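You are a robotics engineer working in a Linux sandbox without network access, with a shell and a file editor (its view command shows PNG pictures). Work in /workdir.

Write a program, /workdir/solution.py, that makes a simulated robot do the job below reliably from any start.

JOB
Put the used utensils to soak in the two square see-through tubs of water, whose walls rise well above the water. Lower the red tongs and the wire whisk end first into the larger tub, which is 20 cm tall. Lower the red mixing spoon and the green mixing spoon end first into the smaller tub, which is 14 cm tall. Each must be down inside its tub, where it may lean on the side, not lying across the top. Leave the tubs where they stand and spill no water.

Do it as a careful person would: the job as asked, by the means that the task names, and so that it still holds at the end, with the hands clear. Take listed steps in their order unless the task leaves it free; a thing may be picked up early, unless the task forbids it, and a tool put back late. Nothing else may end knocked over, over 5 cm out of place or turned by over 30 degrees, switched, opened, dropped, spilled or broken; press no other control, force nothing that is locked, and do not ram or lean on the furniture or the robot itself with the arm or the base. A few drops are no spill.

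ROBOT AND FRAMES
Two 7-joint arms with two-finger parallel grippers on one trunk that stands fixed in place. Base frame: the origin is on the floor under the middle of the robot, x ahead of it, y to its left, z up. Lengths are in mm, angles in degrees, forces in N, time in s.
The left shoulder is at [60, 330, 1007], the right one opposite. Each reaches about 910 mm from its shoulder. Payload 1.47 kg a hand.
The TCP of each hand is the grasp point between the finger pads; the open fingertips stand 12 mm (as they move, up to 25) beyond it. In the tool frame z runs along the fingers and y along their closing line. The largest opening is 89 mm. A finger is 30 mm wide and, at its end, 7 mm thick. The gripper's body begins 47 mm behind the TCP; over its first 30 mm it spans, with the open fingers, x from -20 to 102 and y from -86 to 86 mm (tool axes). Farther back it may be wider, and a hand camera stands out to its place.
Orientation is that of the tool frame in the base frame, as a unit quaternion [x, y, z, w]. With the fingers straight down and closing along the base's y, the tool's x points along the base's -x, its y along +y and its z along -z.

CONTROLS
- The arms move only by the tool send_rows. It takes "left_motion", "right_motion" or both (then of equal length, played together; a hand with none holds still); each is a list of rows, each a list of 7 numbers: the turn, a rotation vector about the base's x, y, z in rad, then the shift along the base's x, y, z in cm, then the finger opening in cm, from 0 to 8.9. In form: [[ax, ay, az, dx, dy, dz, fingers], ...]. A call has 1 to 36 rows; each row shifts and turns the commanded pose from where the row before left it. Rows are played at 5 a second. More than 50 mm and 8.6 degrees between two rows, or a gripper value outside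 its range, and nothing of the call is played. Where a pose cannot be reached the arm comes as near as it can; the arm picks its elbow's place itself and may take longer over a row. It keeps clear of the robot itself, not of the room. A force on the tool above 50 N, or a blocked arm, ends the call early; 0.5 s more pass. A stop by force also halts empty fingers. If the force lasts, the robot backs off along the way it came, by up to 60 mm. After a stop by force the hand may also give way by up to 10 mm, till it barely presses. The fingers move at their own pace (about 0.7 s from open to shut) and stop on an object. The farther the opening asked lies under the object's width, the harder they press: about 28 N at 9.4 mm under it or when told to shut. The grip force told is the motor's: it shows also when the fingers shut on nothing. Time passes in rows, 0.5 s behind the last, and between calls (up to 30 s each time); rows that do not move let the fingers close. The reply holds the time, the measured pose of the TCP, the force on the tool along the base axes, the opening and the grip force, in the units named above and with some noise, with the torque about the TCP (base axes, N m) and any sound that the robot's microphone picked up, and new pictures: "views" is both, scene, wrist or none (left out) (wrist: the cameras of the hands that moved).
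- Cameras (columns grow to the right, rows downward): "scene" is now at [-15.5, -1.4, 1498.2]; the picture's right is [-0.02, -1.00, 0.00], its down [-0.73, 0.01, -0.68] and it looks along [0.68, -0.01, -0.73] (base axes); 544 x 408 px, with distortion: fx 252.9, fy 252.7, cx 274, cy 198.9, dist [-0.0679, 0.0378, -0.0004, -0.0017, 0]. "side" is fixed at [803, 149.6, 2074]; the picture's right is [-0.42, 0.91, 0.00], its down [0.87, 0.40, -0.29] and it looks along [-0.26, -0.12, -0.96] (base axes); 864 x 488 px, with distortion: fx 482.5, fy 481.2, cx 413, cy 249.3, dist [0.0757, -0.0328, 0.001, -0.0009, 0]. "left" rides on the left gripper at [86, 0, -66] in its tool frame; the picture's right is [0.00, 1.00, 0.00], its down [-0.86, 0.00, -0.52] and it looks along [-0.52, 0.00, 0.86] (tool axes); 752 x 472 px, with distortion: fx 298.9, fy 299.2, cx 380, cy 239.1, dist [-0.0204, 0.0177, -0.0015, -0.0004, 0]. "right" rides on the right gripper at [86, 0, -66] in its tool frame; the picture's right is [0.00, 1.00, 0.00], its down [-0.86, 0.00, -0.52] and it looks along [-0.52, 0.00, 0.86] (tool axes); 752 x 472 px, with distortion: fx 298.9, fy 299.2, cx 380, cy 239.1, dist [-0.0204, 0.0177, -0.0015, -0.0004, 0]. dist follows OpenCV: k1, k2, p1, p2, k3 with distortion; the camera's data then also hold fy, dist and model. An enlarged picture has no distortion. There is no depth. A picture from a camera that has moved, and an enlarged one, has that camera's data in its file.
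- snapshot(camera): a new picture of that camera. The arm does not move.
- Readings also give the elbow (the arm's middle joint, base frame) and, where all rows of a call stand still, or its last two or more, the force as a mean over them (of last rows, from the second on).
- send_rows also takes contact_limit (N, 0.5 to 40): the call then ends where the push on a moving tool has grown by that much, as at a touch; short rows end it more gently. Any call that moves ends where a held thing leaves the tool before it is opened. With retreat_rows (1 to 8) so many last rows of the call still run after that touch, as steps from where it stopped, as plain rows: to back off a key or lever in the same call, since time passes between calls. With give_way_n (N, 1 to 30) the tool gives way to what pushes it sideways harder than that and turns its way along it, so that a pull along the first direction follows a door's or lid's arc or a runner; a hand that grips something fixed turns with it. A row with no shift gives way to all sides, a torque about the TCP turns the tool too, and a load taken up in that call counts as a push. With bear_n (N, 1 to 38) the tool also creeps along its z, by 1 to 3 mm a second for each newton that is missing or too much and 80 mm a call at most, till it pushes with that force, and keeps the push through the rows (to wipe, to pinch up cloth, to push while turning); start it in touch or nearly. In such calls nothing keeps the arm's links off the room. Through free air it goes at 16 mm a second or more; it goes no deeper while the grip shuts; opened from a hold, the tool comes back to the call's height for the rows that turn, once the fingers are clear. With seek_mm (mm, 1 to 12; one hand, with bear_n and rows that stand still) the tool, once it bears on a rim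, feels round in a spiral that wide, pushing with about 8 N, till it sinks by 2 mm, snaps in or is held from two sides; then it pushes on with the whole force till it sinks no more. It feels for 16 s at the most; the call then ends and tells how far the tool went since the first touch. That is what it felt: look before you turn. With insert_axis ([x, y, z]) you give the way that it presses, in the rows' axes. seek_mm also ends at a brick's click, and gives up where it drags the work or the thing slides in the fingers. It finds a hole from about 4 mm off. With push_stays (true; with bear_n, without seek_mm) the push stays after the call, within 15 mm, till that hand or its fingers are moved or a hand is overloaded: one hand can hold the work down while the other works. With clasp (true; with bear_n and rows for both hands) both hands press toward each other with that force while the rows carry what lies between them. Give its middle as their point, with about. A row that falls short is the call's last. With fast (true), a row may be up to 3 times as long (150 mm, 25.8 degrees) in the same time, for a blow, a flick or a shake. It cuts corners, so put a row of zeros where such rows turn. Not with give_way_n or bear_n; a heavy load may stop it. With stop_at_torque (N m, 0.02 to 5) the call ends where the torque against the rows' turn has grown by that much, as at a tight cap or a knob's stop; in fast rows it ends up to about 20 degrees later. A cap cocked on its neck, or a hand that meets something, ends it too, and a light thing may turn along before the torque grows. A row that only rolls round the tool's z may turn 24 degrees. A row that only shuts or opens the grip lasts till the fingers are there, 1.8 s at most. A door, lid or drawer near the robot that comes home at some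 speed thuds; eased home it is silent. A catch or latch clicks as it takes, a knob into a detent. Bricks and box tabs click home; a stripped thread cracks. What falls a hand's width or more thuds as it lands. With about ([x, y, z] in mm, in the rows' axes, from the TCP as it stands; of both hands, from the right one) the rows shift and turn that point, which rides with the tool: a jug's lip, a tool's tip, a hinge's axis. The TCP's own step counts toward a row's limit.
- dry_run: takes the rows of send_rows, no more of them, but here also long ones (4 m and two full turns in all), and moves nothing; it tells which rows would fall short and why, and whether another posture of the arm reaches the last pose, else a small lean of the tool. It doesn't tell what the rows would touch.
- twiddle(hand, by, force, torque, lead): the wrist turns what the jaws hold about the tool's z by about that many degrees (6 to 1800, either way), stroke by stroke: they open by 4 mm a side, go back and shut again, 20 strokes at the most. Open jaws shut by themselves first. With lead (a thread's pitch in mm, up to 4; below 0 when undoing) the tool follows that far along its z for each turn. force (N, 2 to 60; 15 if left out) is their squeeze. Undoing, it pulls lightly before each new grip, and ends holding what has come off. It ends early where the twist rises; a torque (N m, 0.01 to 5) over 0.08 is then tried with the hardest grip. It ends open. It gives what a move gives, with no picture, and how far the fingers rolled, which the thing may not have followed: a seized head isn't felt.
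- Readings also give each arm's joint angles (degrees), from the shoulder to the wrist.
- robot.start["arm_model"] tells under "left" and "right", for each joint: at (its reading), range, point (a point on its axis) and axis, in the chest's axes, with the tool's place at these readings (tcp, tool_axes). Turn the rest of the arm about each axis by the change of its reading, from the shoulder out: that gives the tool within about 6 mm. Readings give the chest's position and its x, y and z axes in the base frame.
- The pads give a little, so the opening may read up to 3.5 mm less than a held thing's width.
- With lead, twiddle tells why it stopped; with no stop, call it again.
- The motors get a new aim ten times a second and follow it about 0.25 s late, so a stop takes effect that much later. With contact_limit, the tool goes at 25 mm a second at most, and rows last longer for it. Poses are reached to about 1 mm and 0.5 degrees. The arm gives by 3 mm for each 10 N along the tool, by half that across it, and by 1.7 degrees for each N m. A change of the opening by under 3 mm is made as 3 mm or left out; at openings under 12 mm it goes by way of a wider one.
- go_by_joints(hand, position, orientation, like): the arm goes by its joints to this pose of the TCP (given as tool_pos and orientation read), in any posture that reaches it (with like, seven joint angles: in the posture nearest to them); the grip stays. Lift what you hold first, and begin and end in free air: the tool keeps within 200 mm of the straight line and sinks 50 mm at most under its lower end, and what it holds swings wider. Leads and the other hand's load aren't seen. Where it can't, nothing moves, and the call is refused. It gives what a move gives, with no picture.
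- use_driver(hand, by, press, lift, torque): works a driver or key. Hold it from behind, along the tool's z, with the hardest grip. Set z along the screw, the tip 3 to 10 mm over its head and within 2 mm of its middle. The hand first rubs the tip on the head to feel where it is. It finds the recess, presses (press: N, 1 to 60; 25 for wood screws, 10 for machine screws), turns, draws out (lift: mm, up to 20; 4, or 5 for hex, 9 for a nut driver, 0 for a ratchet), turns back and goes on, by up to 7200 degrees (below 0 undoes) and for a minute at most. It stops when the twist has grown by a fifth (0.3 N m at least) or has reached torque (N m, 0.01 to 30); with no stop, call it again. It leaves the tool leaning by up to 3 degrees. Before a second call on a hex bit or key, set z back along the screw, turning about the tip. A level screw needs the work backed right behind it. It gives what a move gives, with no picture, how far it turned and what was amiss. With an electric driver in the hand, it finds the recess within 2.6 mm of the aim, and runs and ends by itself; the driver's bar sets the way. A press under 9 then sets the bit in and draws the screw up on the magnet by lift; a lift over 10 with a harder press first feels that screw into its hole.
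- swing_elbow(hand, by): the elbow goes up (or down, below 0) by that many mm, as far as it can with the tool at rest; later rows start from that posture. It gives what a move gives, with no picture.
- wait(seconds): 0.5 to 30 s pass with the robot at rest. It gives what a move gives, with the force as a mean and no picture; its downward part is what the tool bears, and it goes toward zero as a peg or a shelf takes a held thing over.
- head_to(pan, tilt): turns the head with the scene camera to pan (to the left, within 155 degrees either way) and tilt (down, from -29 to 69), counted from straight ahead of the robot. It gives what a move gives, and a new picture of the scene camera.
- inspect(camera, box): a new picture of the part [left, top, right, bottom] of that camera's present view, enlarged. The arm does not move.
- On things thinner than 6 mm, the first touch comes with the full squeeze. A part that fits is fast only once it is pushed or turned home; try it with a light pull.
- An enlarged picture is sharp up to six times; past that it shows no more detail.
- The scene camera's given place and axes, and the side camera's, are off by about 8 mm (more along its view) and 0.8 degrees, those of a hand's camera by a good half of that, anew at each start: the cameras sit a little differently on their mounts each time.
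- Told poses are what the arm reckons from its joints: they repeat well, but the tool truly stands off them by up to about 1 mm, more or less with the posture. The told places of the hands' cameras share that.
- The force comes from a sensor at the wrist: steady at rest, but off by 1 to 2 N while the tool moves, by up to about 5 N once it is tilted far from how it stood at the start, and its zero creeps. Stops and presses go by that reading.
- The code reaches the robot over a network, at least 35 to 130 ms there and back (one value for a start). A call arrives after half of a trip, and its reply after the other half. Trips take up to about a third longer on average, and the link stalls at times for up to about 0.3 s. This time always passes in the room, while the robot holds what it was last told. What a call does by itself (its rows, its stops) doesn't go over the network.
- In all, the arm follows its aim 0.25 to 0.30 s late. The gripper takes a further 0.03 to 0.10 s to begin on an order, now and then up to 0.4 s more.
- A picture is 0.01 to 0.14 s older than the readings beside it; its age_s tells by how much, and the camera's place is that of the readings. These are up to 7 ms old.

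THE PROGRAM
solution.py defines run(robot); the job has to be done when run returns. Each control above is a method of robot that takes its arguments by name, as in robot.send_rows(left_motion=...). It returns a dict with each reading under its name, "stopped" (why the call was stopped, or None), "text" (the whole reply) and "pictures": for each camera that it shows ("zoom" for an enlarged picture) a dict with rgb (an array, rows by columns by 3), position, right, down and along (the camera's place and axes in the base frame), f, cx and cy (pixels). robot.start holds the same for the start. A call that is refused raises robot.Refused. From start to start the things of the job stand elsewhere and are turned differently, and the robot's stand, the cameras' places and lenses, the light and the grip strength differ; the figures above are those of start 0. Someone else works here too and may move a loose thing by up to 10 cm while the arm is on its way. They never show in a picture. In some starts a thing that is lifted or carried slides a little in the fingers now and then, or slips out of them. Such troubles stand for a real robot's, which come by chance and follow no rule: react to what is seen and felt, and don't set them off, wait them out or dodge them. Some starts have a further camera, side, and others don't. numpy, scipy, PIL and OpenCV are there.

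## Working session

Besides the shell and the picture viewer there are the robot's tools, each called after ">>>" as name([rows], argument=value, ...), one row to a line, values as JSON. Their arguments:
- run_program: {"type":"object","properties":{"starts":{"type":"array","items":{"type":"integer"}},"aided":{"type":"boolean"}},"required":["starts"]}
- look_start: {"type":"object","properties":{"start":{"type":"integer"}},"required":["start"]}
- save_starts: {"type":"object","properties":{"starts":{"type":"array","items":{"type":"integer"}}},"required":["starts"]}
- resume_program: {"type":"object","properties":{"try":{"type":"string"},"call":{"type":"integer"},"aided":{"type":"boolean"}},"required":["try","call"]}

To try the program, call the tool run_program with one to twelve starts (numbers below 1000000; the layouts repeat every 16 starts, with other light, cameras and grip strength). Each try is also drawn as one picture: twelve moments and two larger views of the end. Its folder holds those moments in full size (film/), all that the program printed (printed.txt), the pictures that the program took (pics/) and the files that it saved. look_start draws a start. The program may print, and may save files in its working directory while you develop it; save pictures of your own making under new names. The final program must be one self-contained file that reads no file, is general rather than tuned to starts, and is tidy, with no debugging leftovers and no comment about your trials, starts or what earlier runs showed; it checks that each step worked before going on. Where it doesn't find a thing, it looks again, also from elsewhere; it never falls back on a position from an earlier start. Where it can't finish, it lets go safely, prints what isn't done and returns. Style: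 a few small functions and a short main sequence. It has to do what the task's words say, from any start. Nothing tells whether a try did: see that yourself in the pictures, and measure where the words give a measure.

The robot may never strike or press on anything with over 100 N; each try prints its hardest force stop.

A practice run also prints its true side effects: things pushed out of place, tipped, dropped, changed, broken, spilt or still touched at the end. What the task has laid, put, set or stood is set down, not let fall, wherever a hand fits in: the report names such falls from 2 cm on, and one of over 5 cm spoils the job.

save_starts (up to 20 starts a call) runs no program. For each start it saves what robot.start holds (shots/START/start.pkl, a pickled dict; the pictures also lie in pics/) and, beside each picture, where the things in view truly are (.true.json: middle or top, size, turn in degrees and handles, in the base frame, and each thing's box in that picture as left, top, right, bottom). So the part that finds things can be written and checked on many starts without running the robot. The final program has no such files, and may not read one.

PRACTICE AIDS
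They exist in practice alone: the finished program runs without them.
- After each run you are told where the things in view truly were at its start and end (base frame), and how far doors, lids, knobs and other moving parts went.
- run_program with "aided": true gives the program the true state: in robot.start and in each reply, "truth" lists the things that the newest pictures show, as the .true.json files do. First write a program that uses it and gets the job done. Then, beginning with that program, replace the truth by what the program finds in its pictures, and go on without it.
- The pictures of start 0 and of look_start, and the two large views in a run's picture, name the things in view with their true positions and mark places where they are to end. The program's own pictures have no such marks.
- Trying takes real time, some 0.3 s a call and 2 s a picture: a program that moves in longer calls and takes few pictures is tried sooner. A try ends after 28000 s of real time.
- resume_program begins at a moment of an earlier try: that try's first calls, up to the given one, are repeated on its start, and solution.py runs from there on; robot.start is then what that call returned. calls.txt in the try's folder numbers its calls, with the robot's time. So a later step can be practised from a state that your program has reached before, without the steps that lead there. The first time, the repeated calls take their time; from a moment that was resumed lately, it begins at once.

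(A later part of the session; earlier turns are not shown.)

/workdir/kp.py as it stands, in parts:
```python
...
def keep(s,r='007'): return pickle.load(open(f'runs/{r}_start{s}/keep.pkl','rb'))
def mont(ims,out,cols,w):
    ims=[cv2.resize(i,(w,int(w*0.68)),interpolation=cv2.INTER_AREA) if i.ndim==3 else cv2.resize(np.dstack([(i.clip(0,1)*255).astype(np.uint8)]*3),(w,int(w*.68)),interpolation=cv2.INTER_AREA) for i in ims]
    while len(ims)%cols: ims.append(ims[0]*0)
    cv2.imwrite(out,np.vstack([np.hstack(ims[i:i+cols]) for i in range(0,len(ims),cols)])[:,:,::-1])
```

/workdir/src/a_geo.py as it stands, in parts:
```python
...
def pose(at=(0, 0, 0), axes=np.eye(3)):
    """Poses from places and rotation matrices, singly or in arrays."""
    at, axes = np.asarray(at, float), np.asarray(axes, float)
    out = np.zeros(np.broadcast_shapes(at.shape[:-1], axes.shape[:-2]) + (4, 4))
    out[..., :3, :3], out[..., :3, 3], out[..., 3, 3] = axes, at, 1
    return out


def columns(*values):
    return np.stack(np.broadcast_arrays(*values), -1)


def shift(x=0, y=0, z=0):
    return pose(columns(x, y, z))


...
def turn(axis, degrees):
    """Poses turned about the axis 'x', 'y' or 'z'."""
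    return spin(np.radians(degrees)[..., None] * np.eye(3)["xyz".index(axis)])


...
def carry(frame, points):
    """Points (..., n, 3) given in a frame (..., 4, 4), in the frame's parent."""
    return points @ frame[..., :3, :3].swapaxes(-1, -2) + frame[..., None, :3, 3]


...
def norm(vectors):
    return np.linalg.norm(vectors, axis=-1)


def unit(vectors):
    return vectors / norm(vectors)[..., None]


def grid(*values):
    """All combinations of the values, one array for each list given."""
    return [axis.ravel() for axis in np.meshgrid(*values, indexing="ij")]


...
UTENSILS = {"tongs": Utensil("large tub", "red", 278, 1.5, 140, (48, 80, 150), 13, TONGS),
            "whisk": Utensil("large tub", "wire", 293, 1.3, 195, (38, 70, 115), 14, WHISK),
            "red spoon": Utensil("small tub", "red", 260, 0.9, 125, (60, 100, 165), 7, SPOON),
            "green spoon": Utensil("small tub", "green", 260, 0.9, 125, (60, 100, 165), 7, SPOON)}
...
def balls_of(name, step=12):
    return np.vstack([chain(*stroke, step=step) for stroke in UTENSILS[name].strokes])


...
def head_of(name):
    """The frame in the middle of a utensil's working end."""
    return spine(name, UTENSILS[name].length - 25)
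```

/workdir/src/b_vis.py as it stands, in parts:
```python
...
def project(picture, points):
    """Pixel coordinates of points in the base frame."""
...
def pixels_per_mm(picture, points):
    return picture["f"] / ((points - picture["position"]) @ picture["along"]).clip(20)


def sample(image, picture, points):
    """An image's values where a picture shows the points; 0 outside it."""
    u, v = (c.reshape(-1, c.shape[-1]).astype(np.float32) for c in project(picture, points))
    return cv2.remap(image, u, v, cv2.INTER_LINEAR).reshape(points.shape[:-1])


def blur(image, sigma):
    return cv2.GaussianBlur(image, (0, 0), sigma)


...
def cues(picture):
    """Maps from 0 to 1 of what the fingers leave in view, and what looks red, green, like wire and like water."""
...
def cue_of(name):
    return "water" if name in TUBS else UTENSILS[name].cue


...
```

```bash
cd /workdir && cat src/e_move.py mk.py harness.py aid.py x4.py
```

```text
# ---------------------------------------------------------------- moving

def call(robot, control, **arguments):
    try:
        return getattr(robot, control)(**arguments)
    except robot.Refused as refusal:
        raise Trouble(f"{control} was refused: {refusal}") from refusal


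class Arm(Kinematics):
    """One arm with its hand: its readings and its moves."""

    def __init__(self, robot, side, world):
        super().__init__(robot.start, side)
        self.robot, self.side, self.world, self.opening = robot, side, world, OPEN
        self.note(robot.start)

    def note(self, reply):
        """Take over the readings of a reply; tells what stopped the call early, if anything."""
        axes = Rotation.from_quat(reply[f"{self.side}_orientation"]).as_matrix()
        self.at = pose(reply[f"{self.side}_tool_pos"], axes)
        self.joints = np.radians(reply[f"{self.side}_joint angles"])
        self.width = reply[f"{self.side}_gripper_width"]
        self.hand = placed(self.at, hand_balls(self.width))
        self.world.solids[self.side] = np.vstack([self.links(self.joints[None])[1][0], self.hand])
        return reply.get("stopped")

    def rooms(self, joints, opening, name=None):
        """The least free room around the arm and the hand in each posture, one utensil left out."""
        tool, links = self.links(joints)
        but = [name, self.side]
        hand = placed(tool, hand_balls(opening))[:, ::2, None]
        own = norm(hand[..., :3] - links[:, None, :5, :3]) - hand[..., 3] - links[:, None, :5, 3]
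        return np.min([self.world.hand_room(tool, opening, but), self.world.room(links, but).min(1),
                       bottom(links[:, 1:]) - self.world.table, own.min((1, 2)) + 20], 0)

    def send(self, steps, **options):
        """Play steps (turn in rad, shift in mm); tells what stopped them early, if anything."""
        rows = [[*step[:3], *step[3:] / 10, self.opening / 10] for step in np.array(steps, float)]
        for first in range(0, len(rows), 36):
            motion = {f"{self.side}_motion": np.array(rows[first:first + 36]).tolist()}
            if stopped := self.note(call(self.robot, "send_rows", **motion, **options)):
                return stopped
        return None

    def follow(self, path, step=20, **options):
        """Move the tool through poses in even rows; tells what stopped it early, if anything."""
        starts = np.array([self.at, *path[:-1]])
        legs = np.c_[twist(starts, np.array(path)), (path - starts)[:, :3, 3]]
        counts = np.rint(np.maximum(norm(legs[:, :3]) * 280, norm(legs[:, 3:])) / step).astype(int).clip(1)
        return self.send(np.repeat(legs / counts[:, None], counts, 0), **options)

    def move(self, path, step=20):
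        """Move the tool through poses, and make sure that it got to the last."""
        stopped = self.follow(path, step)
        if stopped or norm((self.at - path[-1])[:3, 3]) > 8 or norm(twist(self.at, path[-1])) > 0.06:
            raise Trouble(f"the {self.side} hand did not get there: {stopped or 'out of reach'}")

    def fingers(self, opening):
        self.opening = opening
        self.send(np.zeros((3, 6)))

    def route(self, goal):
        """Postures that lead the empty hand to the goal posture through free air."""
        ends = np.array([self.joints, goal])
        least = min(20, self.rooms(ends, self.opening).min() - 4)
        for count, spread in ((1, 0), (80, 0.3), (250, 0.6)):
            vias = ends[0] + [[0.3], [0.7]] * (goal - ends[0]) + RANDOM.normal(0, spread, (count, 1, 7))
            vias = (vias + RANDOM.normal(0, spread / 2, vias.shape)).clip(JOINT_LOW, JOINT_HIGH)
            nodes = np.concatenate([np.tile(ends[0], (count, 1, 1)), vias, np.tile(goal, (count, 1, 1))], 1)
            legs = np.diff(nodes, axis=1)
            steps = (nodes[:, :3, None] + columns(np.linspace(0.05, 0.95, 10)) * legs[:, :, None]).reshape(-1, 7)
            room = np.minimum(self.rooms(steps, self.opening), self.forward(steps)[0][:, 2, 3] - self.world.table - 30)
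            tight = cramped(room, 70, least).reshape(count, -1).mean(1)
            best = (6 * tight + norm(legs).sum(1) / 3).argmin()
            if tight[best] < (0.15 if spread < 0.5 else np.inf):
                return nodes[best, 1:] if spread else ends[1:]
        raise Trouble(f"there is no free way for the {self.side} arm")

    def travel(self, goal):
        """Go to a posture by the joints, in pieces short enough to keep to the route."""
        for node in self.route(goal):
            for joints in np.linspace(self.joints, node, int(np.abs(node - self.joints).max() / 1.2) + 2)[1:]:
                tool = self.forward(joints[None])[0][0]
                reply = call(self.robot, "go_by_joints", hand=self.side, position=tool[:3, 3].tolist(),
                             orientation=Rotation.from_matrix(tool[:3, :3]).as_quat().tolist(),
                             like=np.degrees(joints).tolist())
                if stopped := self.note(reply):
                    raise Trouble(f"the {self.side} arm was stopped: {stopped}")

    def park(self):
        """Go aside, out of the other arm's way, with the camera toward the middle of the table."""
        if np.abs(self.joints - PARKED).max() > 0.15:
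            self.travel(PARKED)

    def snapshot(self):
        picture = call(self.robot, "snapshot", camera=self.side)["pictures"][self.side]
        return picture | {"fingers": self.hand[:FINGER_BALLS + 6]}


import sys,json
parts=[open(f'src/{n}.py').read() for n in sys.argv[2].split(',')] if len(sys.argv)>2 else None
import glob
src=''.join(parts or [open(f).read() for f in sorted(glob.glob('src/*.py'))])
x=sys.argv[1]
if x=='final': open('solution.py','w').write(src.rstrip()+'\n')
else: open('solution.py','w').write(src+'\n'+open('harness.py').read()+open('aid.py').read()+'LAY='+open('layouts.json').read()+'\n'+open(x).read())
import pickle as _pk, json as _js
DEBUG={}
class Spy:
    def __init__(s,robot):
        s._r=robot; s.start=robot.start; s.Refused=robot.Refused; s.log=[]; s.f=open('dbg.txt','w'); global SPY; SPY=s
    def __getattr__(s,n):
        def f(**k):
            try: rep=getattr(s._r,n)(**k)
            except s._r.Refused as e:
                s.say('REFUSED',n,str(e)[:300]); raise
            r={a:b for a,b in rep.items() if a!='pictures'}; s.log.append((n,k,r,list(rep.get('pictures',{}))))
            h=k.get('hand') or ('left' if 'left_motion' in k else 'right' if 'right_motion' in k else None)
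            t=f'#{len(s.log)} {n} '
            if h and h+'_tool_pos' in rep:
                t+=f"{h} t={rep['time']} p={rep[h+'_tool_pos']} F={rep[h+'_force']} T={rep[h+'_wrist_torque']} w={rep[h+'_gripper_width']}/{rep[h+'_finger_force']} q={np.round(rep[h+'_joint angles']).astype(int).tolist()}"
                if 'like' in k: t+=f" dq={np.abs(np.array(k['like'])-rep[h+'_joint angles']).max():.0f}"
            else: t+=str({a:b for a,b in k.items()})[:100]
            if rep.get('stopped'): t+=' STOP '+str(rep['stopped'])
            for a in rep:
                if 'sound' in a or 'heard' in a: t+=f' {a}={rep[a]}'
            s.say(t); return rep
        return f
    def say(s,*a): print(*a,file=s.f,flush=True)
    def save(s): _pk.dump(s.log,open('log.pkl','wb'))
def say(*a): SPY.say('   ',*a)
def tpose(l,name):
    k=name.split()[0]; x,y,a=l[k]; M=shift(x,y,860)@turn('z',a)
    if name in TUBS: return M
    if name=='tongs': return M@shift(-147,-13,0)
    return M@shift(-UTENSILS[name].length/2)
def which(start):
    best=(1e9,)
    for k,l in LAY.items():
        P=np.array([v[:2] for v in l.values()]); e=0
        for t in start['truth']:
            if t['name'] in('tongs','whisk','mixing spoon'): e+=np.linalg.norm(P-t['centre'][:2],axis=1).min()
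        best=min(best,(e,k))
    return LAY[best[1]]
CEN={'tongs':(147,0,15),'whisk':(146,0,28),'red spoon':(130,0,9),'green spoon':(130,0,9)}
def centre_of(name,F): return carry(F,np.array([CEN[name]],float))[0]
def find(rep,name,near):
    c=[t for t in rep.get('truth',[]) if t['name']==('mixing spoon' if 'spoon' in name else 'clear tub' if 'tub' in name else name)]
    if name in TUBS: c=[t for t in c if t['size'][2]==TUBS[name].height]
    return min(c,key=lambda t:np.linalg.norm(t['centre']-near)) if c else None
def look_down(arms, place):
    """A picture from a hand's camera that looks straight down from as near a place as it can get."""
    arm = min(arms, key=lambda arm: norm(place[:2] - arm.points[0, :2]))
    for other in arms:
        if other is not arm:
            other.park()
    offsets = RANDOM.normal(0, 1, (600, 3)) * RANDOM.uniform(0.3, 2, (600, 1))
    cameras = pose(place + offsets * (50, 50, 60)) @ turn("z", RANDOM.uniform(0, 360, 600)) @ turn("x", 180)
    joints, reached = arm.inverse(cameras @ np.linalg.inv(CAMERA))
    costs = norm(offsets) ** 2 + (off_middle(joints) ** 12).sum(1) + norm(joints - arm.joints) / 3
    costs += cramped(arm.rooms(joints, OPEN), 80, 40)
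    arm.travel(joints[draw(np.where(reached, 10 * costs, np.inf), 1)[0]])
    return arm.snapshot()
def run(robot):
    np.set_printoptions(suppress=True,precision=1,linewidth=200)
    robot=Spy(robot); l=which(robot.start); w=World()
    arms=[Arm(robot,h,w) for h in('left','right')]; P=[];T=[]
    for x,y in((500,620),(700,400),(520,130),(720,-80),(680,-400),(480,-330)):
        P.append(look_down(arms,np.array([x,y,1370.])))
    w.table=860; w.poses={n:tpose(l,n) for n in [*UTENSILS,*TUBS]}
    for n in ('small tub','large tub'): T.append(look_down(arms,w.poses[n][:3,3]+(0,0,420)))
    robot.save(); _pk.dump((l,P,T),open('keep.pkl','wb'))
```

```bash
cd /workdir && cat x2.py; cat inhand.py; cat kp.py; cat t7.py; cat t13.py; cat t3.py; ls runs | tail -30
```

```text
def inhand(a,tag,rep=None):
    rep=rep or a.robot.snapshot(camera=a.side)
    F=a.at@np.linalg.inv(a.hold0); t=find(rep,a.held,centre_of(a.held,F))
    if t is None: say('INHAND',a.held,tag,'not seen'); return
    c=carry(np.linalg.inv(a.at),np.array([t['centre']],float))[0]-[0,0,18]; c0=centre_of(a.held,np.linalg.inv(a.hold0))-[0,0,18]
    ang=np.degrees(np.arctan2(c[0],c[2])-np.arctan2(c0[0],c0[2])); d=np.hypot(c[0],c[2])-np.hypot(c0[0],c0[2])
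    say('INHAND',a.held,tag,'t %.0f pivot %.1f slide %.1f y %.1f w %.1f'%(a.reading['time'],-ang*np.sign(c0[0]),d,c[1],a.read('gripper_width')),'g',np.array([0,0,-10])@a.at[:3,:3])
    if abs(d)<40 and abs(c[1])<20: a.hold=np.linalg.inv(shift(z=18)@turn('y',ang)@shift(z=-18)@np.linalg.inv(a.hold0)@shift(d))
def box(pic,p,r):
    u,v=project(pic,p); h=r*pic['f']/np.linalg.norm(p-pic['position']); H,W=pic['rgb'].shape[:2]; w=h*W/H
    return [int(max(0,u-w)),int(max(0,v-h)),int(min(W,u+w)),int(min(H,v+h))]
def run(robot):
    np.set_printoptions(suppress=True,precision=1,linewidth=200)
    robot=Spy(robot); l=which(robot.start); w=World(860); w.poses={n:tpose(l,n) for n in [*UTENSILS,*TUBS]}
    arms={h:Arm(robot,h,w) for h in('left','right')}; keep=[]
    def shots(tag,other,p,cams=None):
        for cam in('scene',other):
            if cams is None: rep=robot.snapshot(camera=cam); b=box(rep['pictures'][cam],p,210); keep.append((tag,cam,rep))
            else: b=cams[cam]
            keep.append((tag+' zoom',cam,robot.inspect(camera=cam,box=b))); B[cam]=b
    def moved(rep,tag):
        for n in w.poses:
            if n in done or n==a.held: continue
            c=w.poses[n][:3,3] if n in TUBS else centre_of(n,w.poses[n])-(carry(w.poses[n][None,:,:][0]@shift(),np.array([[0,0,0.]]))[0]*0)
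            t=find(rep,n,c)
            if t is None: continue
            F=tpose({n.split()[0]:[*t['centre'][:2],t['yaw']]},n); d=np.linalg.norm((F-w.poses[n])[:2,3])
            if d>4 and d<160 and (('spoon' not in n) or sum(x['name']=='mixing spoon' for x in rep['truth'])==2):
                say('MOVED',n,tag,(F-w.poses[n])[:3,3],t['yaw'],l[n.split()[0]][2]); w.poses[n]=F; return n
    done=[]; B={}
    robot.head_to(pan=0,tilt=40)
    for a in arms.values(): a.park()
    for i,name in enumerate(UTENSILS):
        a=arms['left' if i<2 else 'right']; tub=list(TUBS)[i//2]; other='right' if i<2 else 'left'
        try:
            shots(name+' ref',other,w.poses[tub][:3,3]+[0,0,TUBS[tub].height+60])
            for k in range(2):
                c,G,q=plan_grasp(a,w,name,tub,i%2==0); say('PLAN',name,'%.1f'%c, G is not None and G[:3,3],G is not None and G[:3,2])
                if G is None: raise Trouble('no plan')
                a.fingers(GRIP_OPENING); a.travel(q); T=w.poses[name]@G
                a.line(shift(z=HOVER)@T,views='both'); keep.append((name+' over',a.side,dict(a.reading)))
                if moved(a.reading,'over '+name)!=name: break
            a.line(shift(z=14)@T,views='wrist'); moved(a.reading,'low '+name)
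            a.line(shift(z=-8)@T,step=2,contact_limit=3)
            a.line(shift(z=3.5)@a.at)
            wd=a.fingers(0); a.held=name; a.hold=a.hold0=np.linalg.inv(w.poses[name])@a.at
            if wd<5: raise Trouble('missed')
            inhand(a,'gripped')
            a.line(shift(z=HOVER)@T,views='wrist'); inhand(a,'lifted',a.reading); keep.append((name+' lifted',a.side,dict(a.reading)))
            a.call('wait',seconds=4); inhand(a,'waited')
            for k in range(2):
                F,sc=stands(w,name,tub,i%2==0)
                J,tot=release_costs(a,w,name,tub,F@a.hold,sc,600); tot+=0.3*(k+.5)*np.abs(J-a.joints).sum(1); b=tot.argmin(); say('release',tot[b])
                if not np.isfinite(tot[b]): raise Trouble('no release')
                R=F[b]@a.hold; h=a.hold
                for node in a.route(J[b]):
                    tool=a.forward(node[None])[0][0]
                    if np.abs(node-a.joints).max()>1.3: a.travel(node)
                    elif a.call("go_by_joints", hand=a.side, position=tool[:3, 3].tolist(),orientation=Rotation.from_matrix(tool[:3, :3]).as_quat().tolist(),like=np.degrees(node).tolist())['stopped']: raise Trouble('stopped')
                    inhand(a,'carried')
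                a.line(shift(z=TUBS[tub].height+30)@R,views='both'); inhand(a,'hover',a.reading); keep.append((name+' hover',a.side,dict(a.reading,hold0=a.hold0,hold=a.hold)))
                m=moved(a.reading,'hover '+name)
                shots(name+' hover',other,None,dict(B))
                if np.abs(h-a.hold)[:3,:3].max()<0.04 and m!=tub: break
            s=a.line(shift(z=30)@R,contact_limit=2.5); say('first stop',s and (a.at-R)[2,3])
            if not s: a.line(shift(z=-20)@R,step=2,contact_limit=2)
            inhand(a,'down'); say('down',(a.at-R)[:3,3])
            a.fingers(GRIP_OPENING); a.held=None; w.poses[name]=F[b]; done.append(name)
            a.line(a.at@shift(z=-60)); a.line(shift(z=100)@a.at)
        except Trouble as e:
            say('TROUBLE',name,e); a.held=None; a.fingers(GRIP_OPENING); a.line(shift(z=60)@a.at)
        try: a.park()
        except Trouble as e: say('TROUBLE park',e); break
    shots('end','right',w.poses['large tub'][:3,3]+[0,0,200]); shots('end','left',w.poses['small tub'][:3,3]+[0,0,200])
    robot.save(); _pk.dump((robot.start,keep),open('keep.pkl','wb'))
import pickle,sys,numpy as np
from scipy.spatial.transform import Rotation as R
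np.set_printoptions(suppress=True,precision=0,linewidth=200)
for d in sys.argv[1:]:
  log=pickle.load(open(d+'/log.pkl','rb')); last={}
  for i,(n,k,r,p) in enumerate(log):
    last.update(r)
    for h in('left','right'):
        if h+'_tool_pos' in last and last[h+'_finger_force']>15 and p:
            P=np.array(last[h+'_tool_pos']); M=R.from_quat(last[h+'_orientation']).as_matrix()
            c=[((np.array(t['centre'])-P)@M,t['name']) for t in r.get('truth',[]) if t['name'] in('tongs','whisk','mixing spoon')]
            c=[x for x in c if abs(x[0][1])<25 and np.linalg.norm(x[0])<150]
            for v,nm in c: print(d[-8:],i+1,h,nm,v,'ang %.1f'%np.degrees(np.arctan2(v[2]-20,abs(v[0]))),'w',last[h+'_gripper_width'],'g',(np.array([0,0,-10])@M))
import pickle,cv2,numpy as np,glob
def keep(s,r='007'): return pickle.load(open(f'runs/{r}_start{s}/keep.pkl','rb'))
def mont(ims,out,cols,w):
    ims=[cv2.resize(i,(w,int(w*0.68)),interpolation=cv2.INTER_AREA) if i.ndim==3 else cv2.resize(np.dstack([(i.clip(0,1)*255).astype(np.uint8)]*3),(w,int(w*.68)),interpolation=cv2.INTER_AREA) for i in ims]
    while len(ims)%cols: ims.append(ims[0]*0)
    cv2.imwrite(out,np.vstack([np.hstack(ims[i:i+cols]) for i in range(0,len(ims),cols)])[:,:,::-1])
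from t3 import *
from kp import mont
def err(name,F,l):
    D=np.linalg.inv(tpose(l,name))@F; a=np.degrees(np.arctan2(D[1,0],D[0,0]))
    if name in TUBS: a=(a+45)%90-45; return np.r_[F[:2,3]-tpose(l,name)[:2,3],a]
    return np.r_[D[:2,3],a]
def load(s): return pickle.load(open(glob.glob(f'runs/0[01][90]_start{s}/keep.pkl')[0],'rb'))
if __name__=='__main__':
  ims=[]
  for s in map(int,sys.argv[2:]):
    l,P,T=load(s); t0=time.time(); w=World(); w.table=860; out=f'{s} h{w.table}'
    free=layers(P,'seen',AREA+(0,0,860)).sum(0)>1.5; S=[]
    for k in range(2):
        F,sc=locate('small tub',P,w,free); free&=~near(F[:3,3],130); S.append((F,sc))
    out+=' tubs '+' '.join('%.2f/%.0f'%(sc,min(norm((F-tpose(l,n))[:2,3]) for n in TUBS)) for F,sc in S)
    for n,p in zip(('small tub','large tub'),T):
        c=tpose(l,n)[:3,3]; R={m:locate(m,[p],w,near(c,60)) for m in TUBS}; w.poses[n]=R[n][0]
        out+=' | %.2f (%.2f) %3.0f %3.0f %2.0f'%(R[n][1],min(v[1] for m,v in R.items() if m!=n),*err(n,R[n][0],l))
    for n in ('green spoon','red spoon','tongs','whisk'):
        F,sc=locate(n,P,w,free); w.poses[n]=F; out+=' | %s %.2f %3.0f %3.0f %2.0f'%(n[:2],sc,*err(n,F,l))
    C=clutter(P,w); print(out,len(C),'%.0fs'%(time.time()-t0),flush=True)
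    im=np.dstack([overlay(P,'red',AREA+(0,0,872))+overlay(P,'green',AREA+(0,0,872)),overlay(P,'wire',AREA+(0,0,885))*.7,overlay(P,'water',AREA+(0,0,910))]).clip(0,1)
    for b in C: i,j=int((b[0]-200)/CELL),int((b[1]+800)/CELL); im[i,j]=1
    ims.append((im[::-1,::-1]*255).astype(np.uint8))
  cv2.imwrite(sys.argv[1],np.vstack([np.hstack(ims[i:i+2]) for i in range(0,len(ims),2)])[:,:,::-1])
from t7 import *
ims=[]
for s in (48,49,50,51,52,53,54,55,56,57,58,59,60,61,62,63):
    l,P,T=load(s); w,_=setup(s%16); w.solids={'mast':w.solids['mast']}
    C=clutter(P,w); pts=AREA+(0,0,890)
    im=sum(cv2.remap(p['rgb'],*[a.astype(np.float32) for a in project(p,pts)],1)*sample(cues(p)['seen'],p,pts)[...,None] for p in P[:2])/layers(P[:2],'seen',pts).sum(0).clip(1)[...,None]
    im[...,2]=np.maximum(im[...,2],overlay(P,'wire',AREA+(0,0,905))*200)
    for b in C: i,j=int((b[0]-200)/CELL),int((b[1]+800)/CELL); im[i,j]=(255,255,0)
    ims.append(im[::-1,::-1].astype(np.uint8))
cv2.imwrite('my/a.png',np.vstack([np.hstack(ims[i:i+4]) for i in range(0,len(ims),4)])[:,:,::-1])
import json,pickle,time,sys,glob
exec(''.join(open(f).read() for f in sorted(glob.glob('src/*.py'))))
np.set_printoptions(suppress=True,precision=0,linewidth=200)
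LAY=json.load(open('layouts.json')); exec(open('aid.py').read())
st=pickle.load(open('shots/0/start.pkl','rb'))
for h in('left','right'): st[h+'_joint angles']=np.degrees(PARKED)
class R: start=st
def describe(G):
    z=G[:3,2]; c=G[:3,3]+z*20
    return 's%3.0f t%3.0f r%3.0f %s'%(c[0],np.degrees(np.arcsin(z[0])),np.degrees(np.arctan2(z[1],-z[2])),'back ' if G[0,0]<0 else 'front')
def setup(s):
    l=LAY[str(s)]; w=World(); w.table=860; w.poses={n:tpose(l,n) for n in [*UTENSILS,*TUBS]}; w.outline_table()
    return w,[Arm(R,h,w) for h in('left','right')]
if __name__=='__main__':
  for s in map(int,sys.argv[1:]):
    w,arms=setup(s)
    for i,name in enumerate(UTENSILS):
        t0=time.time(); A=arms[i//2:i//2+1]; p=best_plan(plan_soak,A,name); out=f'{s:2d} {name[:5]} %.1f'%p.cost
        if p.cost>3:
            q=best_plan(plan_slide,A,name); out+=' slide %.1f'%q.cost
            if q.cost<p.cost-.5:
                D=np.linalg.inv(w.poses[name])@q.path[-1]
                out+=' [%s lift %.0f d %.0f yaw %.0f]'%(describe(q.hold),q.path[0][2,3]-860,norm(((w.poses[name]-q.path[-1])@shift(140))[:3,3]),np.degrees(np.arctan2(D[1,0],D[0,0])))
                w.poses[name]=q.path[-1]; p=best_plan(plan_soak,A,name)
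        if not np.isfinite(p.cost): print(out,'NONE'); w.poses.pop(name); continue
        F=shift(z=-TUBS[UTENSILS[name].tub].height-OVER_RIM)@p.path[-1]; T=F@p.hold
        print(out+' | %.1f %s l%2.0f p%2.0f %.0fs'%(p.cost,describe(p.hold),np.degrees(np.arccos(-F[2,0])),np.degrees(np.arcsin(-T[2,2])),time.time()-t0),flush=True)
        w.poses[name]=F
007_start0
007_start34
007_start35
007_start38
007_start41
007_start44
007_start46
007_start47
008_start38
008_start47
009_start48
009_start49
009_start50
009_start51
009_start52
009_start53
009_start54
009_start55
009_start56
009_start57
009_start58
009_start59
010_start60
010_start61
010_start62
010_start63
010_start64
010_start67
010_start76
010_start77
```

View /workdir/start0/pics/000_side.png

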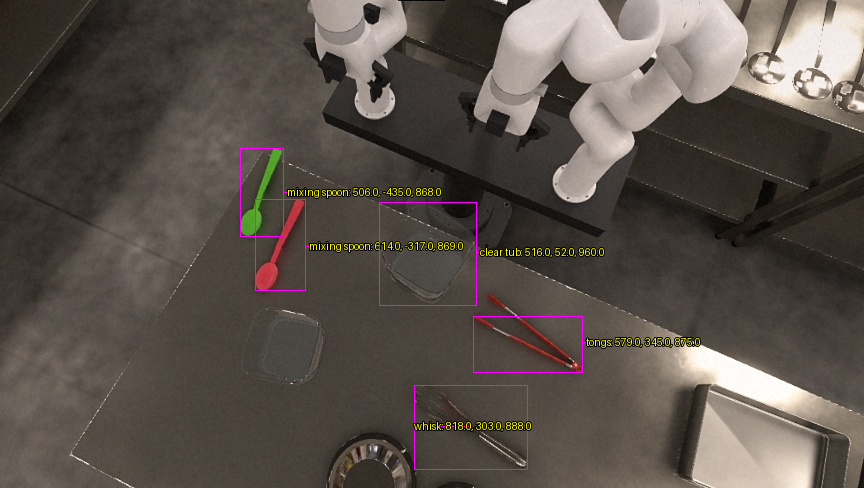

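```bash
cd /workdir && cat > t14.py <<'E'
from kp import *
ims=[]
for s in (34,35,41):
    st,K=keep(s)
    for tag,cam,rep in K:
        if 'hover zoom' in tag: ims.append(rep['pictures']['zoom']['rgb'])
    print(s,[(t,c) for t,c,r in K][:14], len(K))
print({k:(v if k!='rgb' else v.shape) for k,v in rep['pictures']['zoom'].items()})
mont(ims[:24],'my/a.png',6,320)
E
python3 t14.py; grep -h INHAND runs/007_start3[45]/dbg.txt | cut -c1-90 | head -70
```

```text
34 [('tongs ref', 'scene'), ('tongs ref zoom', 'scene'), ('tongs ref', 'right'), ('tongs ref zoom', 'right'), ('tongs over', 'left'), ('tongs lifted', 'left'), ('tongs hover', 'left'), ('tongs hover zoom', 'scene'), ('tongs hover zoom', 'right'), ('tongs hover', 'left'), ('tongs hover zoom', 'scene'), ('tongs hover zoom', 'right'), ('whisk ref', 'scene'), ('whisk ref zoom', 'scene')] 47
35 [('tongs ref', 'scene'), ('tongs ref zoom', 'scene'), ('tongs ref', 'right'), ('tongs ref zoom', 'right'), ('tongs over', 'left'), ('tongs lifted', 'left'), ('tongs hover', 'left'), ('tongs hover zoom', 'scene'), ('tongs hover zoom', 'right'), ('tongs hover', 'left'), ('tongs hover zoom', 'scene'), ('tongs hover zoom', 'right'), ('whisk ref', 'scene'), ('whisk ref zoom', 'scene')] 50
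41 [('tongs ref', 'scene'), ('tongs ref zoom', 'scene'), ('tongs ref', 'right'), ('tongs ref zoom', 'right'), ('tongs over', 'left'), ('tongs lifted', 'left'), ('tongs hover', 'left'), ('tongs hover zoom', 'scene'), ('tongs hover zoom', 'right'), ('whisk ref', 'scene'), ('whisk ref zoom', 'scene'), ('whisk ref', 'right'), ('whisk ref zoom', 'right'), ('whisk over', 'left')] 37
{'position': array([ 424.7,  533.1, 1392.4]), 'right': array([-0.9505, -0.3058, -0.0542]), 'down': array([-0.1369,  0.569 , -0.8108]), 'along': array([ 0.2789, -0.7633, -0.5827]), 'f': 867.6, 'cx': 267.5, 'cy': 400.0, 'age_s': 0.078, 'rgb': (472, 752, 3)}
    INHAND tongs gripped t 24 pivot -0.5 slide 0.7 y -0.2 w 15.9 g [ 0.  -1.1  9.9]
    INHAND tongs lifted t 25 pivot -0.0 slide 0.7 y -0.5 w 15.9 g [-0.  -1.1  9.9]
    INHAND tongs waited t 30 pivot -0.3 slide 0.9 y -0.6 w 15.9 g [-0.  -1.1  9.9]
    INHAND tongs carried t 32 pivot 5.0 slide 0.7 y -2.4 w 15.9 g [-3.  -0.5  9.5]
    INHAND tongs carried t 35 pivot 9.0 slide -0.1 y -0.2 w 15.9 g [-6.6  4.2  6.3]
    INHAND tongs carried t 38 pivot 9.9 slide 0.7 y -0.4 w 15.9 g [-9.7  0.6  2.3]
    INHAND tongs hover t 38 pivot 9.9 slide 1.4 y -0.1 w 15.9 g [-9.7  0.7  2.3]
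    INHAND tongs carried t 42 pivot 10.4 slide 2.1 y -0.4 w 15.9 g [-9.9  1.2  0.6]
    INHAND tongs carried t 43 pivot 10.2 slide 1.9 y 0.6 w 15.9 g [-9.2  3.8 -0.6]
    INHAND tongs carried t 44 pivot 11.6 slide 5.2 y 0.5 w 15.9 g [-9.1  0.7  4. ]
    INHAND tongs hover t 45 pivot 11.8 slide 5.4 y 1.2 w 16.3 g [-9.2  0.7  3.9]
    INHAND tongs down t 57 pivot 11.7 slide 5.6 y 1.3 w 16.3 g [-9.2  0.7  4. ]
    INHAND whisk gripped t 80 pivot 0.1 slide 0.3 y -1.8 w 23.7 g [-2.6  1.   9.6]
    INHAND whisk lifted t 82 pivot 57.8 slide 36.6 y 27.6 w 0.0 g [-2.6  1.   9.6]
    INHAND whisk waited t 87 pivot 57.7 slide 36.2 y 27.7 w 0.0 g [-2.6  1.   9.6]
    INHAND whisk carried t 90 pivot -28.1 slide 420.7 y -535.3 w 0.0 g [-6.3 -7.7  1.1]
    INHAND whisk carried t 92 pivot -8.9 slide 836.4 y -136.1 w 0.0 g [-9.5 -2.1  2.5]
    INHAND red spoon gripped t 114 pivot 0.0 slide -0.1 y 0.4 w 24.8 g [-0.9 -0.  10. ]
    INHAND red spoon lifted t 116 pivot 51.0 slide 60.8 y 5.1 w 0.0 g [-0.9 -0.  10. ]
    INHAND red spoon waited t 120 pivot 51.0 slide 61.1 y 5.0 w 0.0 g [-0.9 -0.  10. ]
    INHAND red spoon carried t 124 pivot 21.6 slide 494.7 y 25.0 w 0.0 g [-9.1 -1.1  4. ]
    INHAND red spoon carried t 125 pivot 5.4 slide 473.3 y 249.8 w 0.0 g [-9.6  0.   2.8]
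    INHAND red spoon carried t 127 pivot -6.7 slide 383.2 y 84.7 w 0.0 g [-8.9 -2.1  4.1]
    INHAND red spoon hover t 128 pivot -7.0 slide 383.1 y 83.5 w 0.0 g [-8.9 -2.1  4.1]
    INHAND red spoon down t 140 pivot -24.9 slide 251.4 y 125.4 w 0.0 g [-8.9 -2.1  4.1]
    INHAND green spoon gripped t 163 pivot 0.0 slide 0.0 y 0.5 w 24.4 g [-0.1  0.  10. ]
    INHAND green spoon lifted t 165 pivot 17.9 slide 1.8 y 0.2 w 24.4 g [ 0. -0. 10.]
    INHAND green spoon waited t 169 pivot 18.2 slide 1.9 y 0.3 w 24.4 g [ 0. -0. 10.]
    INHAND green spoon carried t 172 pivot 91.4 slide 17.5 y -0.3 w 24.4 g [-6.6 -2.4  7.1
    INHAND green spoon carried t 174 pivot 94.4 slide 16.6 y -2.2 w 24.4 g [-0.5 -7.7  6.4
    INHAND green spoon carried t 176 pivot 93.3 slide 17.6 y -4.4 w 24.4 g [ 7.2 -5.1  4.7
    INHAND green spoon hover t 176 pivot 93.3 slide 17.5 y -3.3 w 24.4 g [ 7.2 -5.1  4.7]
    INHAND green spoon carried t 180 pivot 93.4 slide 17.6 y -3.1 w 24.4 g [ 0.6 -9.3  3.5
    INHAND green spoon carried t 182 pivot 93.3 slide 16.5 y -2.5 w 24.4 g [-1.9 -7.6  6.3
    INHAND green spoon carried t 183 pivot 97.1 slide 16.4 y -2.0 w 24.4 g [-4.3 -3.7  8.2
    INHAND green spoon hover t 184 pivot 97.2 slide 15.3 y -2.2 w 24.4 g [-4.3 -3.7  8.2]
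    INHAND green spoon down t 195 pivot 96.3 slide 15.5 y -1.6 w 24.4 g [-4.3 -3.7  8.2]
    INHAND tongs gripped t 29 pivot -0.4 slide -0.2 y -2.1 w 16.0 g [0.8 1.  9.9]
    INHAND tongs lifted t 31 pivot -0.1 slide 0.2 y -1.2 w 16.0 g [0.8 1.  9.9]
    INHAND tongs waited t 35 pivot -0.2 slide 0.5 y -1.5 w 16.0 g [0.9 1.  9.9]
    INHAND tongs carried t 38 pivot 0.8 slide -0.4 y 0.4 w 16.0 g [1.3 7.6 6.3]
    INHAND tongs carried t 40 pivot 5.7 slide 0.9 y 0.5 w 16.0 g [-4.4  8.4  3.1]
    INHAND tongs carried t 42 pivot 7.8 slide 6.2 y 0.8 w 16.0 g [-9.5 -0.7  3.1]
    INHAND tongs hover t 42 pivot 7.7 slide 6.6 y 0.6 w 16.0 g [-9.5 -0.8  3.1]
    INHAND tongs carried t 45 pivot 7.4 slide 5.6 y 1.4 w 16.0 g [-9.3 -0.1  3.7]
    INHAND tongs carried t 46 pivot 7.9 slide 5.7 y 1.4 w 16.0 g [-9.   1.2  4.2]
    INHAND tongs carried t 47 pivot 7.8 slide 7.1 y 1.4 w 16.0 g [-9.   0.2  4.4]
    INHAND tongs hover t 48 pivot 7.7 slide 6.8 y 0.9 w 16.0 g [-9.   0.3  4.4]
    INHAND tongs down t 60 pivot 7.6 slide 7.0 y 2.0 w 16.0 g [-9.   0.2  4.4]
    INHAND whisk gripped t 83 pivot 0.0 slide 0.5 y -1.4 w 23.5 g [2.6 1.  9.6]
    INHAND whisk lifted t 84 pivot 7.5 slide 0.8 y 0.2 w 23.2 g [2.5 1.1 9.6]
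    INHAND whisk waited t 89 pivot 8.1 slide 0.5 y 0.1 w 23.2 g [2.5 1.1 9.6]
    INHAND whisk carried t 91 pivot 37.2 slide 3.9 y -3.7 w 20.5 g [-4.6 -4.2  7.8]
    INHAND whisk carried t 93 pivot 37.2 slide 4.2 y -3.5 w 20.5 g [-6.5 -2.8  7.1]
    INHAND whisk carried t 95 pivot 37.2 slide 4.3 y -2.8 w 20.5 g [-7.6  0.3  6.5]
    INHAND whisk hover t 97 pivot 37.2 slide 4.8 y -3.2 w 20.5 g [-7.6  0.3  6.5]
    INHAND whisk carried t 100 pivot 37.1 slide 3.8 y -3.1 w 20.5 g [-7.9 -4.3  4.3]
    INHAND whisk carried t 101 pivot 37.4 slide 3.2 y -3.7 w 20.5 g [-7.4 -5.2  4.1]
    INHAND whisk carried t 102 pivot 37.5 slide 5.6 y -2.9 w 20.5 g [-5.8 -2.2  7.8]
    INHAND whisk hover t 103 pivot 37.1 slide 4.1 y -3.6 w 20.5 g [-5.9 -2.1  7.8]
    INHAND whisk down t 116 pivot 41.7 slide 1.2 y -3.7 w 20.5 g [-5.8 -2.2  7.8]
    INHAND red spoon gripped t 142 pivot -0.0 slide 0.0 y 1.3 w 23.5 g [-0.9 -0.1 10. ]
    INHAND red spoon lifted t 144 pivot 0.2 slide -0.6 y 1.1 w 23.5 g [-0.8  0.  10. ]
    INHAND red spoon waited t 148 pivot 0.7 slide -0.4 y 1.2 w 23.5 g [-0.8  0.  10. ]
    INHAND red spoon carried t 152 pivot 0.9 slide -0.1 y 0.6 w 23.5 g [-1.1  6.1  7.8]
    INHAND red spoon carried t 154 pivot 6.9 slide -0.9 y 1.4 w 23.5 g [-0.   9.8  1.7]
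    INHAND red spoon carried t 155 pivot 6.8 slide -0.3 y 2.0 w 23.5 g [8.4 5.3 0.9]
    INHAND red spoon hover t 157 pivot 7.0 slide -0.6 y 1.2 w 23.5 g [8.4 5.3 0.9]
    INHAND red spoon carried t 159 pivot 7.3 slide -1.0 y 2.1 w 23.5 g [9.4 3.4 0.6]
    INHAND red spoon hover t 160 pivot 7.4 slide -1.2 y 1.9 w 23.5 g [9.4 3.4 0.6]
```

View /workdir/my/a.png

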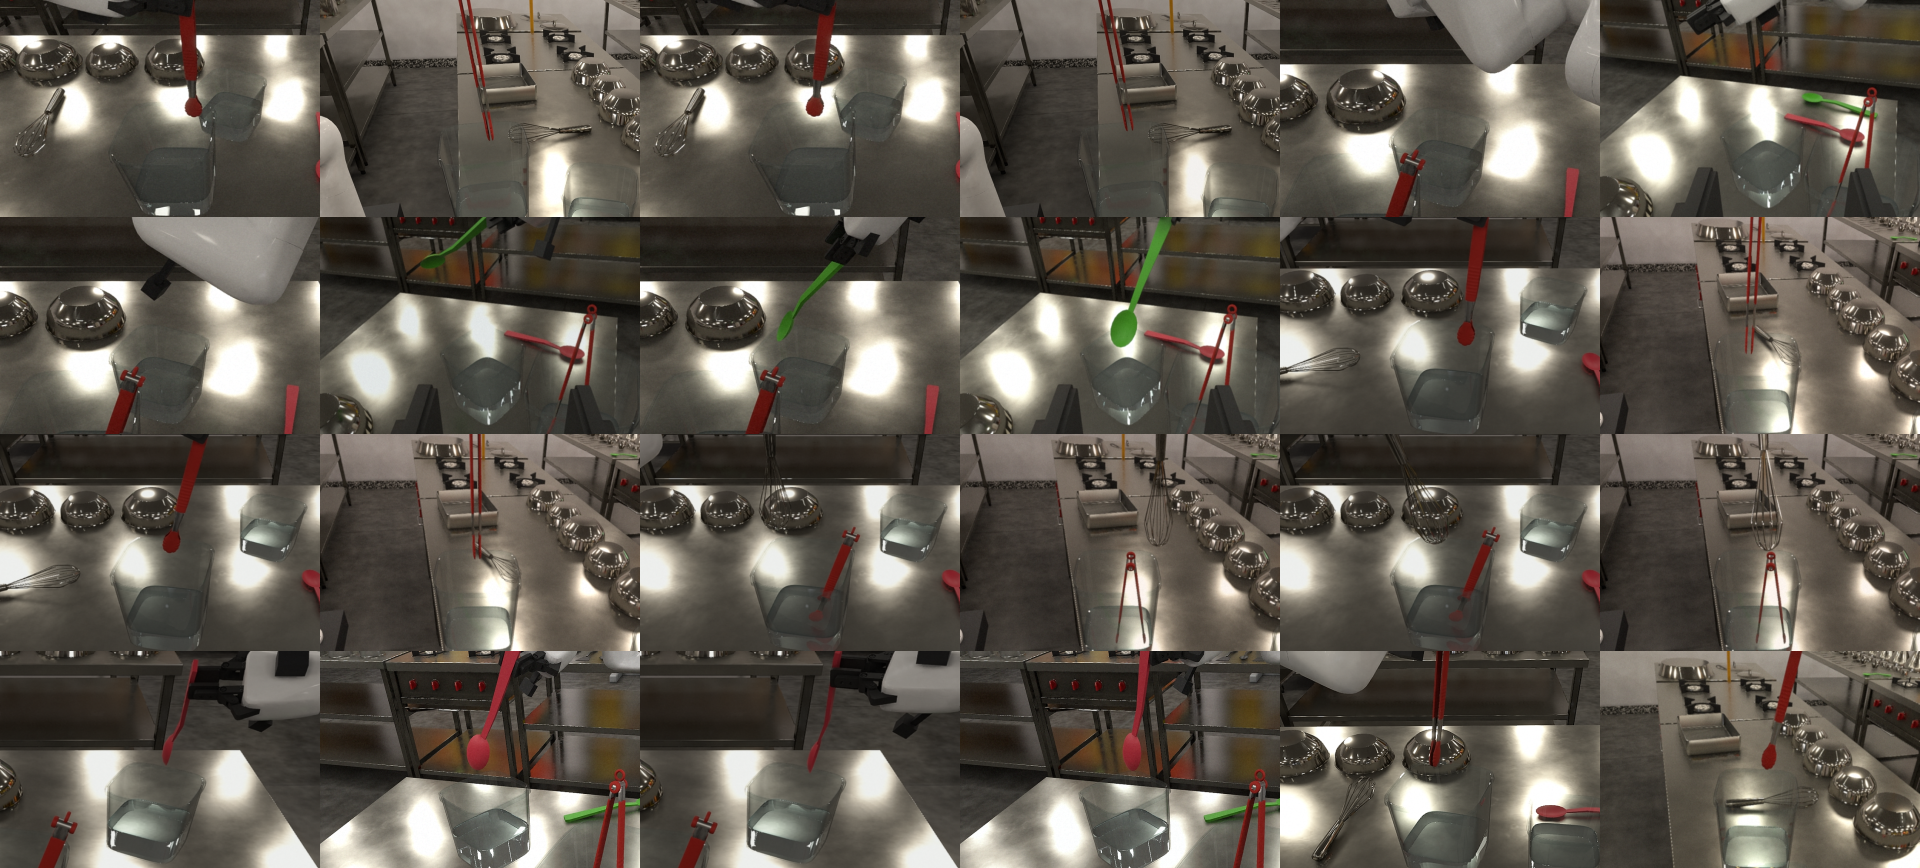

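```bash
cd /workdir && cat > t14.py <<'E'
from t3 import *
from kp import *
def change(picture, before):
    return picture | {"rgb": 100 * (picture["rgb"] + 20.0) / (before["rgb"] + 20.0)}
def matches(name, frames, views):
    balls = balls_of(name)
    tips = np.array([stroke[-1] for stroke in UTENSILS[name].strokes], float)
    centres, beyond = carry(frames, balls[:, :3]), carry(frames, tips[:, :3] + (tips[:, 3:] + 12) * (1, 0, 0))
    scores = []
    for view in views:
        image = blur(cues(view)[cue_of(name)], 3 * pixels_per_mm(view, centres.mean((0,1))))
        side = unit(np.cross(centres.mean(1) - view["position"], frames[:, :3, 0]))[:, None]
        def at(offset): return sample(image, view, centres + side * columns(offset)).mean(1)
        r = balls[:, 3]
        scores.append(np.max([(at(o - r / 2) + at(o + r / 2) - at(o - r - 12) - at(o + r + 12)) / 2 - 0.1*sample(image, view, beyond + side * o).mean(1) - (o / 60) ** 2 for o in range(-16, 17, 4)], 0))
    return np.array(scores)
def shifted(hold,pivot,slide): return shift(-slide)@hold@shift(z=18)@turn('y',-pivot)@shift(z=-18)
if __name__=='__main__':
  ims=[]
  for s,r in [(s,'007') for s in (0,34,35,38,41,44,46,47)]+[(38,'008'),(47,'008')]:
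    st,K=keep(s,r); ref={}
    for i,(tag,cam,rep) in enumerate(K):
        if tag.endswith('ref zoom'): ref[cam]=rep['pictures']['zoom']
        if tag.endswith('hover') and 'hold0' in rep and rep[cam+'_gripper_width']>5:
            name=tag[:-6]; V=[change(K[j][2]['pictures']['zoom'],ref[K[j][1]]) for j in(i+1,i+2)]
            at=pose(rep[cam+'_tool_pos'],Rotation.from_quat(rep[cam+'_orientation']).as_matrix())
            pv,sl=grid(np.arange(-100,101,2.),np.arange(-30,51,5.)); H=shifted(rep['hold0'],pv,sl); F=at@np.linalg.inv(H); t0=time.time()
            S=matches(name,F,V); b=(S.mean(0)-(sl/300)**2-(pv/400)**2).argmax(); T=at@np.linalg.inv(rep['hold'])
            tb=norm(((F-T)@head_of(name))[:,:3,3]).argmin(); e=((F[b]-T)@head_of(name))[:3,3]
            far=norm(((F-T)@head_of(name))[:,:2,3])>40
            print(s,name[:5],'true %3.0f %3.0f est %3.0f %3.0f'%(pv[tb],sl[tb],pv[b],sl[b]),'err',e,'S %.2f %.2f far %.2f'%(*S[:,b],S.mean(0)[far].max()),'%.1fs'%(time.time()-t0))
            if name=='whisk':
                for v in V:
                    im=np.dstack([cues(v)['wire']*200]*2+[v['rgb'].mean(2)]).clip(0,255).astype(np.uint8)
                    for u,w in zip(*project(v,carry(F[b],balls_of(name)[:,:3]))): cv2.circle(im,(int(u),int(w)),4,(255,0,0),-1)
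                    ims.append(im)
  mont(ims[:24],'my/a.png',6,320)
E
python3 t14.py
```

```text
0 tongs true   8   0 est   6  25 err [-10.   1. -21.] S 0.03 0.57 far 0.14 0.4s
0 tongs true   8   0 est   6  25 err [-10.   2. -21.] S 0.03 0.56 far 0.13 0.3s
0 red s true -24   0 est -26   0 err [ 7. -4.  0.] S 0.20 0.15 far 0.16 0.2s
0 red s true -24   0 est -24  -5 err [-1. -1.  4.] S 0.21 0.18 far 0.17 0.2s
34 tongs true  10   0 est  10  20 err [  1.   1. -19.] S 0.37 -0.01 far 0.10 0.3s
34 tongs true  12   5 est   8 -15 err [-1.  9. 23.] S 0.42 -0.01 far 0.11 0.3s
34 green true -94  15 est -88   5 err [-16.  15.  -9.] S 0.00 0.39 far 0.16 0.2s
34 green true -98  15 est -90  20 err [-2. 28.  7.] S 0.45 0.70 far 0.51 0.2s
35 tongs true   8   5 est   8  10 err [-0. -1. -4.] S 0.47 0.01 far 0.08 0.3s
35 tongs true   8   5 est   8  20 err [  1.   2. -13.] S 0.56 0.01 far 0.11 0.4s
35 whisk true  38   5 est  34   5 err [-12.  -5.  -2.] S 0.62 0.62 far 0.55 0.2s
35 whisk true  38   5 est  34  10 err [-10.  -9.  -4.] S 0.60 0.56 far 0.55 0.2s
35 red s true  -6   0 est  -4 -15 err [-9. -9. 12.] S 0.11 0.24 far 0.12 0.2s
35 red s true  -8   0 est  -2  -5 err [ -8. -16.   2.] S 0.10 0.22 far 0.08 0.2s
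38 tongs true   2   0 est  10  10 err [ 15. -21. -11.] S 0.24 0.23 far 0.18 0.4s
38 tongs true   4   0 est  10  10 err [ 16. -18. -10.] S 0.20 0.25 far 0.19 0.4s
38 green true   6   0 est   0 -10 err [-9. -2. 15.] S 0.52 0.37 far 0.34 0.2s
38 green true   6   0 est  -2 -15 err [-13.  -5.  22.] S 0.53 0.35 far 0.35 0.2s
41 tongs true   0   0 est   0  15 err [ -4.   2. -14.] S 0.07 0.48 far 0.11 0.3s
41 green true   0   0 est   2   5 err [ 2.  0. -6.] S 0.54 0.52 far 0.39 0.2s
44 tongs true  -8   0 est -14  20 err [ 20. -17. -15.] S 0.20 0.26 far 0.19 0.3s
44 tongs true  -6   5 est -12  25 err [ 18. -14. -18.] S 0.19 0.26 far 0.17 0.3s
44 red s true   6  -5 est   2  -5 err [-9. -2.  3.] S 0.24 0.07 far 0.13 0.2s
44 red s true   6  -5 est   2  -5 err [-11.  -3.   3.] S 0.24 0.06 far 0.12 0.2s
44 green true  18   0 est  16   5 err [-0.  6. -5.] S 0.02 0.70 far 0.32 0.2s
44 green true  18   0 est  18   5 err [ 3.  1. -5.] S 0.22 0.73 far 0.41 0.2s
46 tongs true  14   0 est  14  15 err [ -2.   1. -13.] S 0.11 0.50 far 0.16 0.3s
46 whisk true  48   5 est  46  25 err [ -7.  -9. -20.] S 0.68 0.55 far 0.51 0.2s
46 whisk true  52   0 est  46  25 err [-17.   2. -26.] S 0.70 0.55 far 0.43 0.2s
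46 green true   0   0 est  -2   0 err [ 1. -7.  2.] S 0.20 0.85 far 0.37 0.2s
47 tongs true   0   0 est   0  25 err [ -7.  -2. -24.] S 0.02 0.36 far 0.10 0.4s
47 whisk true  32   5 est  30  20 err [ -9.  12. -14.] S 0.79 0.75 far 0.57 0.2s
47 red s true -16   5 est -14   0 err [-3. -4.  4.] S 0.12 0.22 far 0.08 0.2s
47 red s true -16   5 est -12   5 err [ -6. -12.   1.] S 0.13 0.18 far 0.10 0.2s
47 green true   0   0 est   2  10 err [ 0.  3. -9.] S 0.62 0.41 far 0.36 0.2sTraceback (most recent call last):
  File "/workdir/t14.py", line 21, in <module>
    st,K=keep(s,r); ref={}
         ~~~~^^^^^
  File "/workdir/kp.py", line 2, in keep
    def keep(s,r='007'): return pickle.load(open(f'runs/{r}_start{s}/keep.pkl','rb'))
                                            ~~~~^^^^^^^^^^^^^^^^^^^^^^^^^^^^^^^^^^^^
FileNotFoundError: [Errno 2] No such file or directory: 'runs/008_start38/keep.pkl'
```

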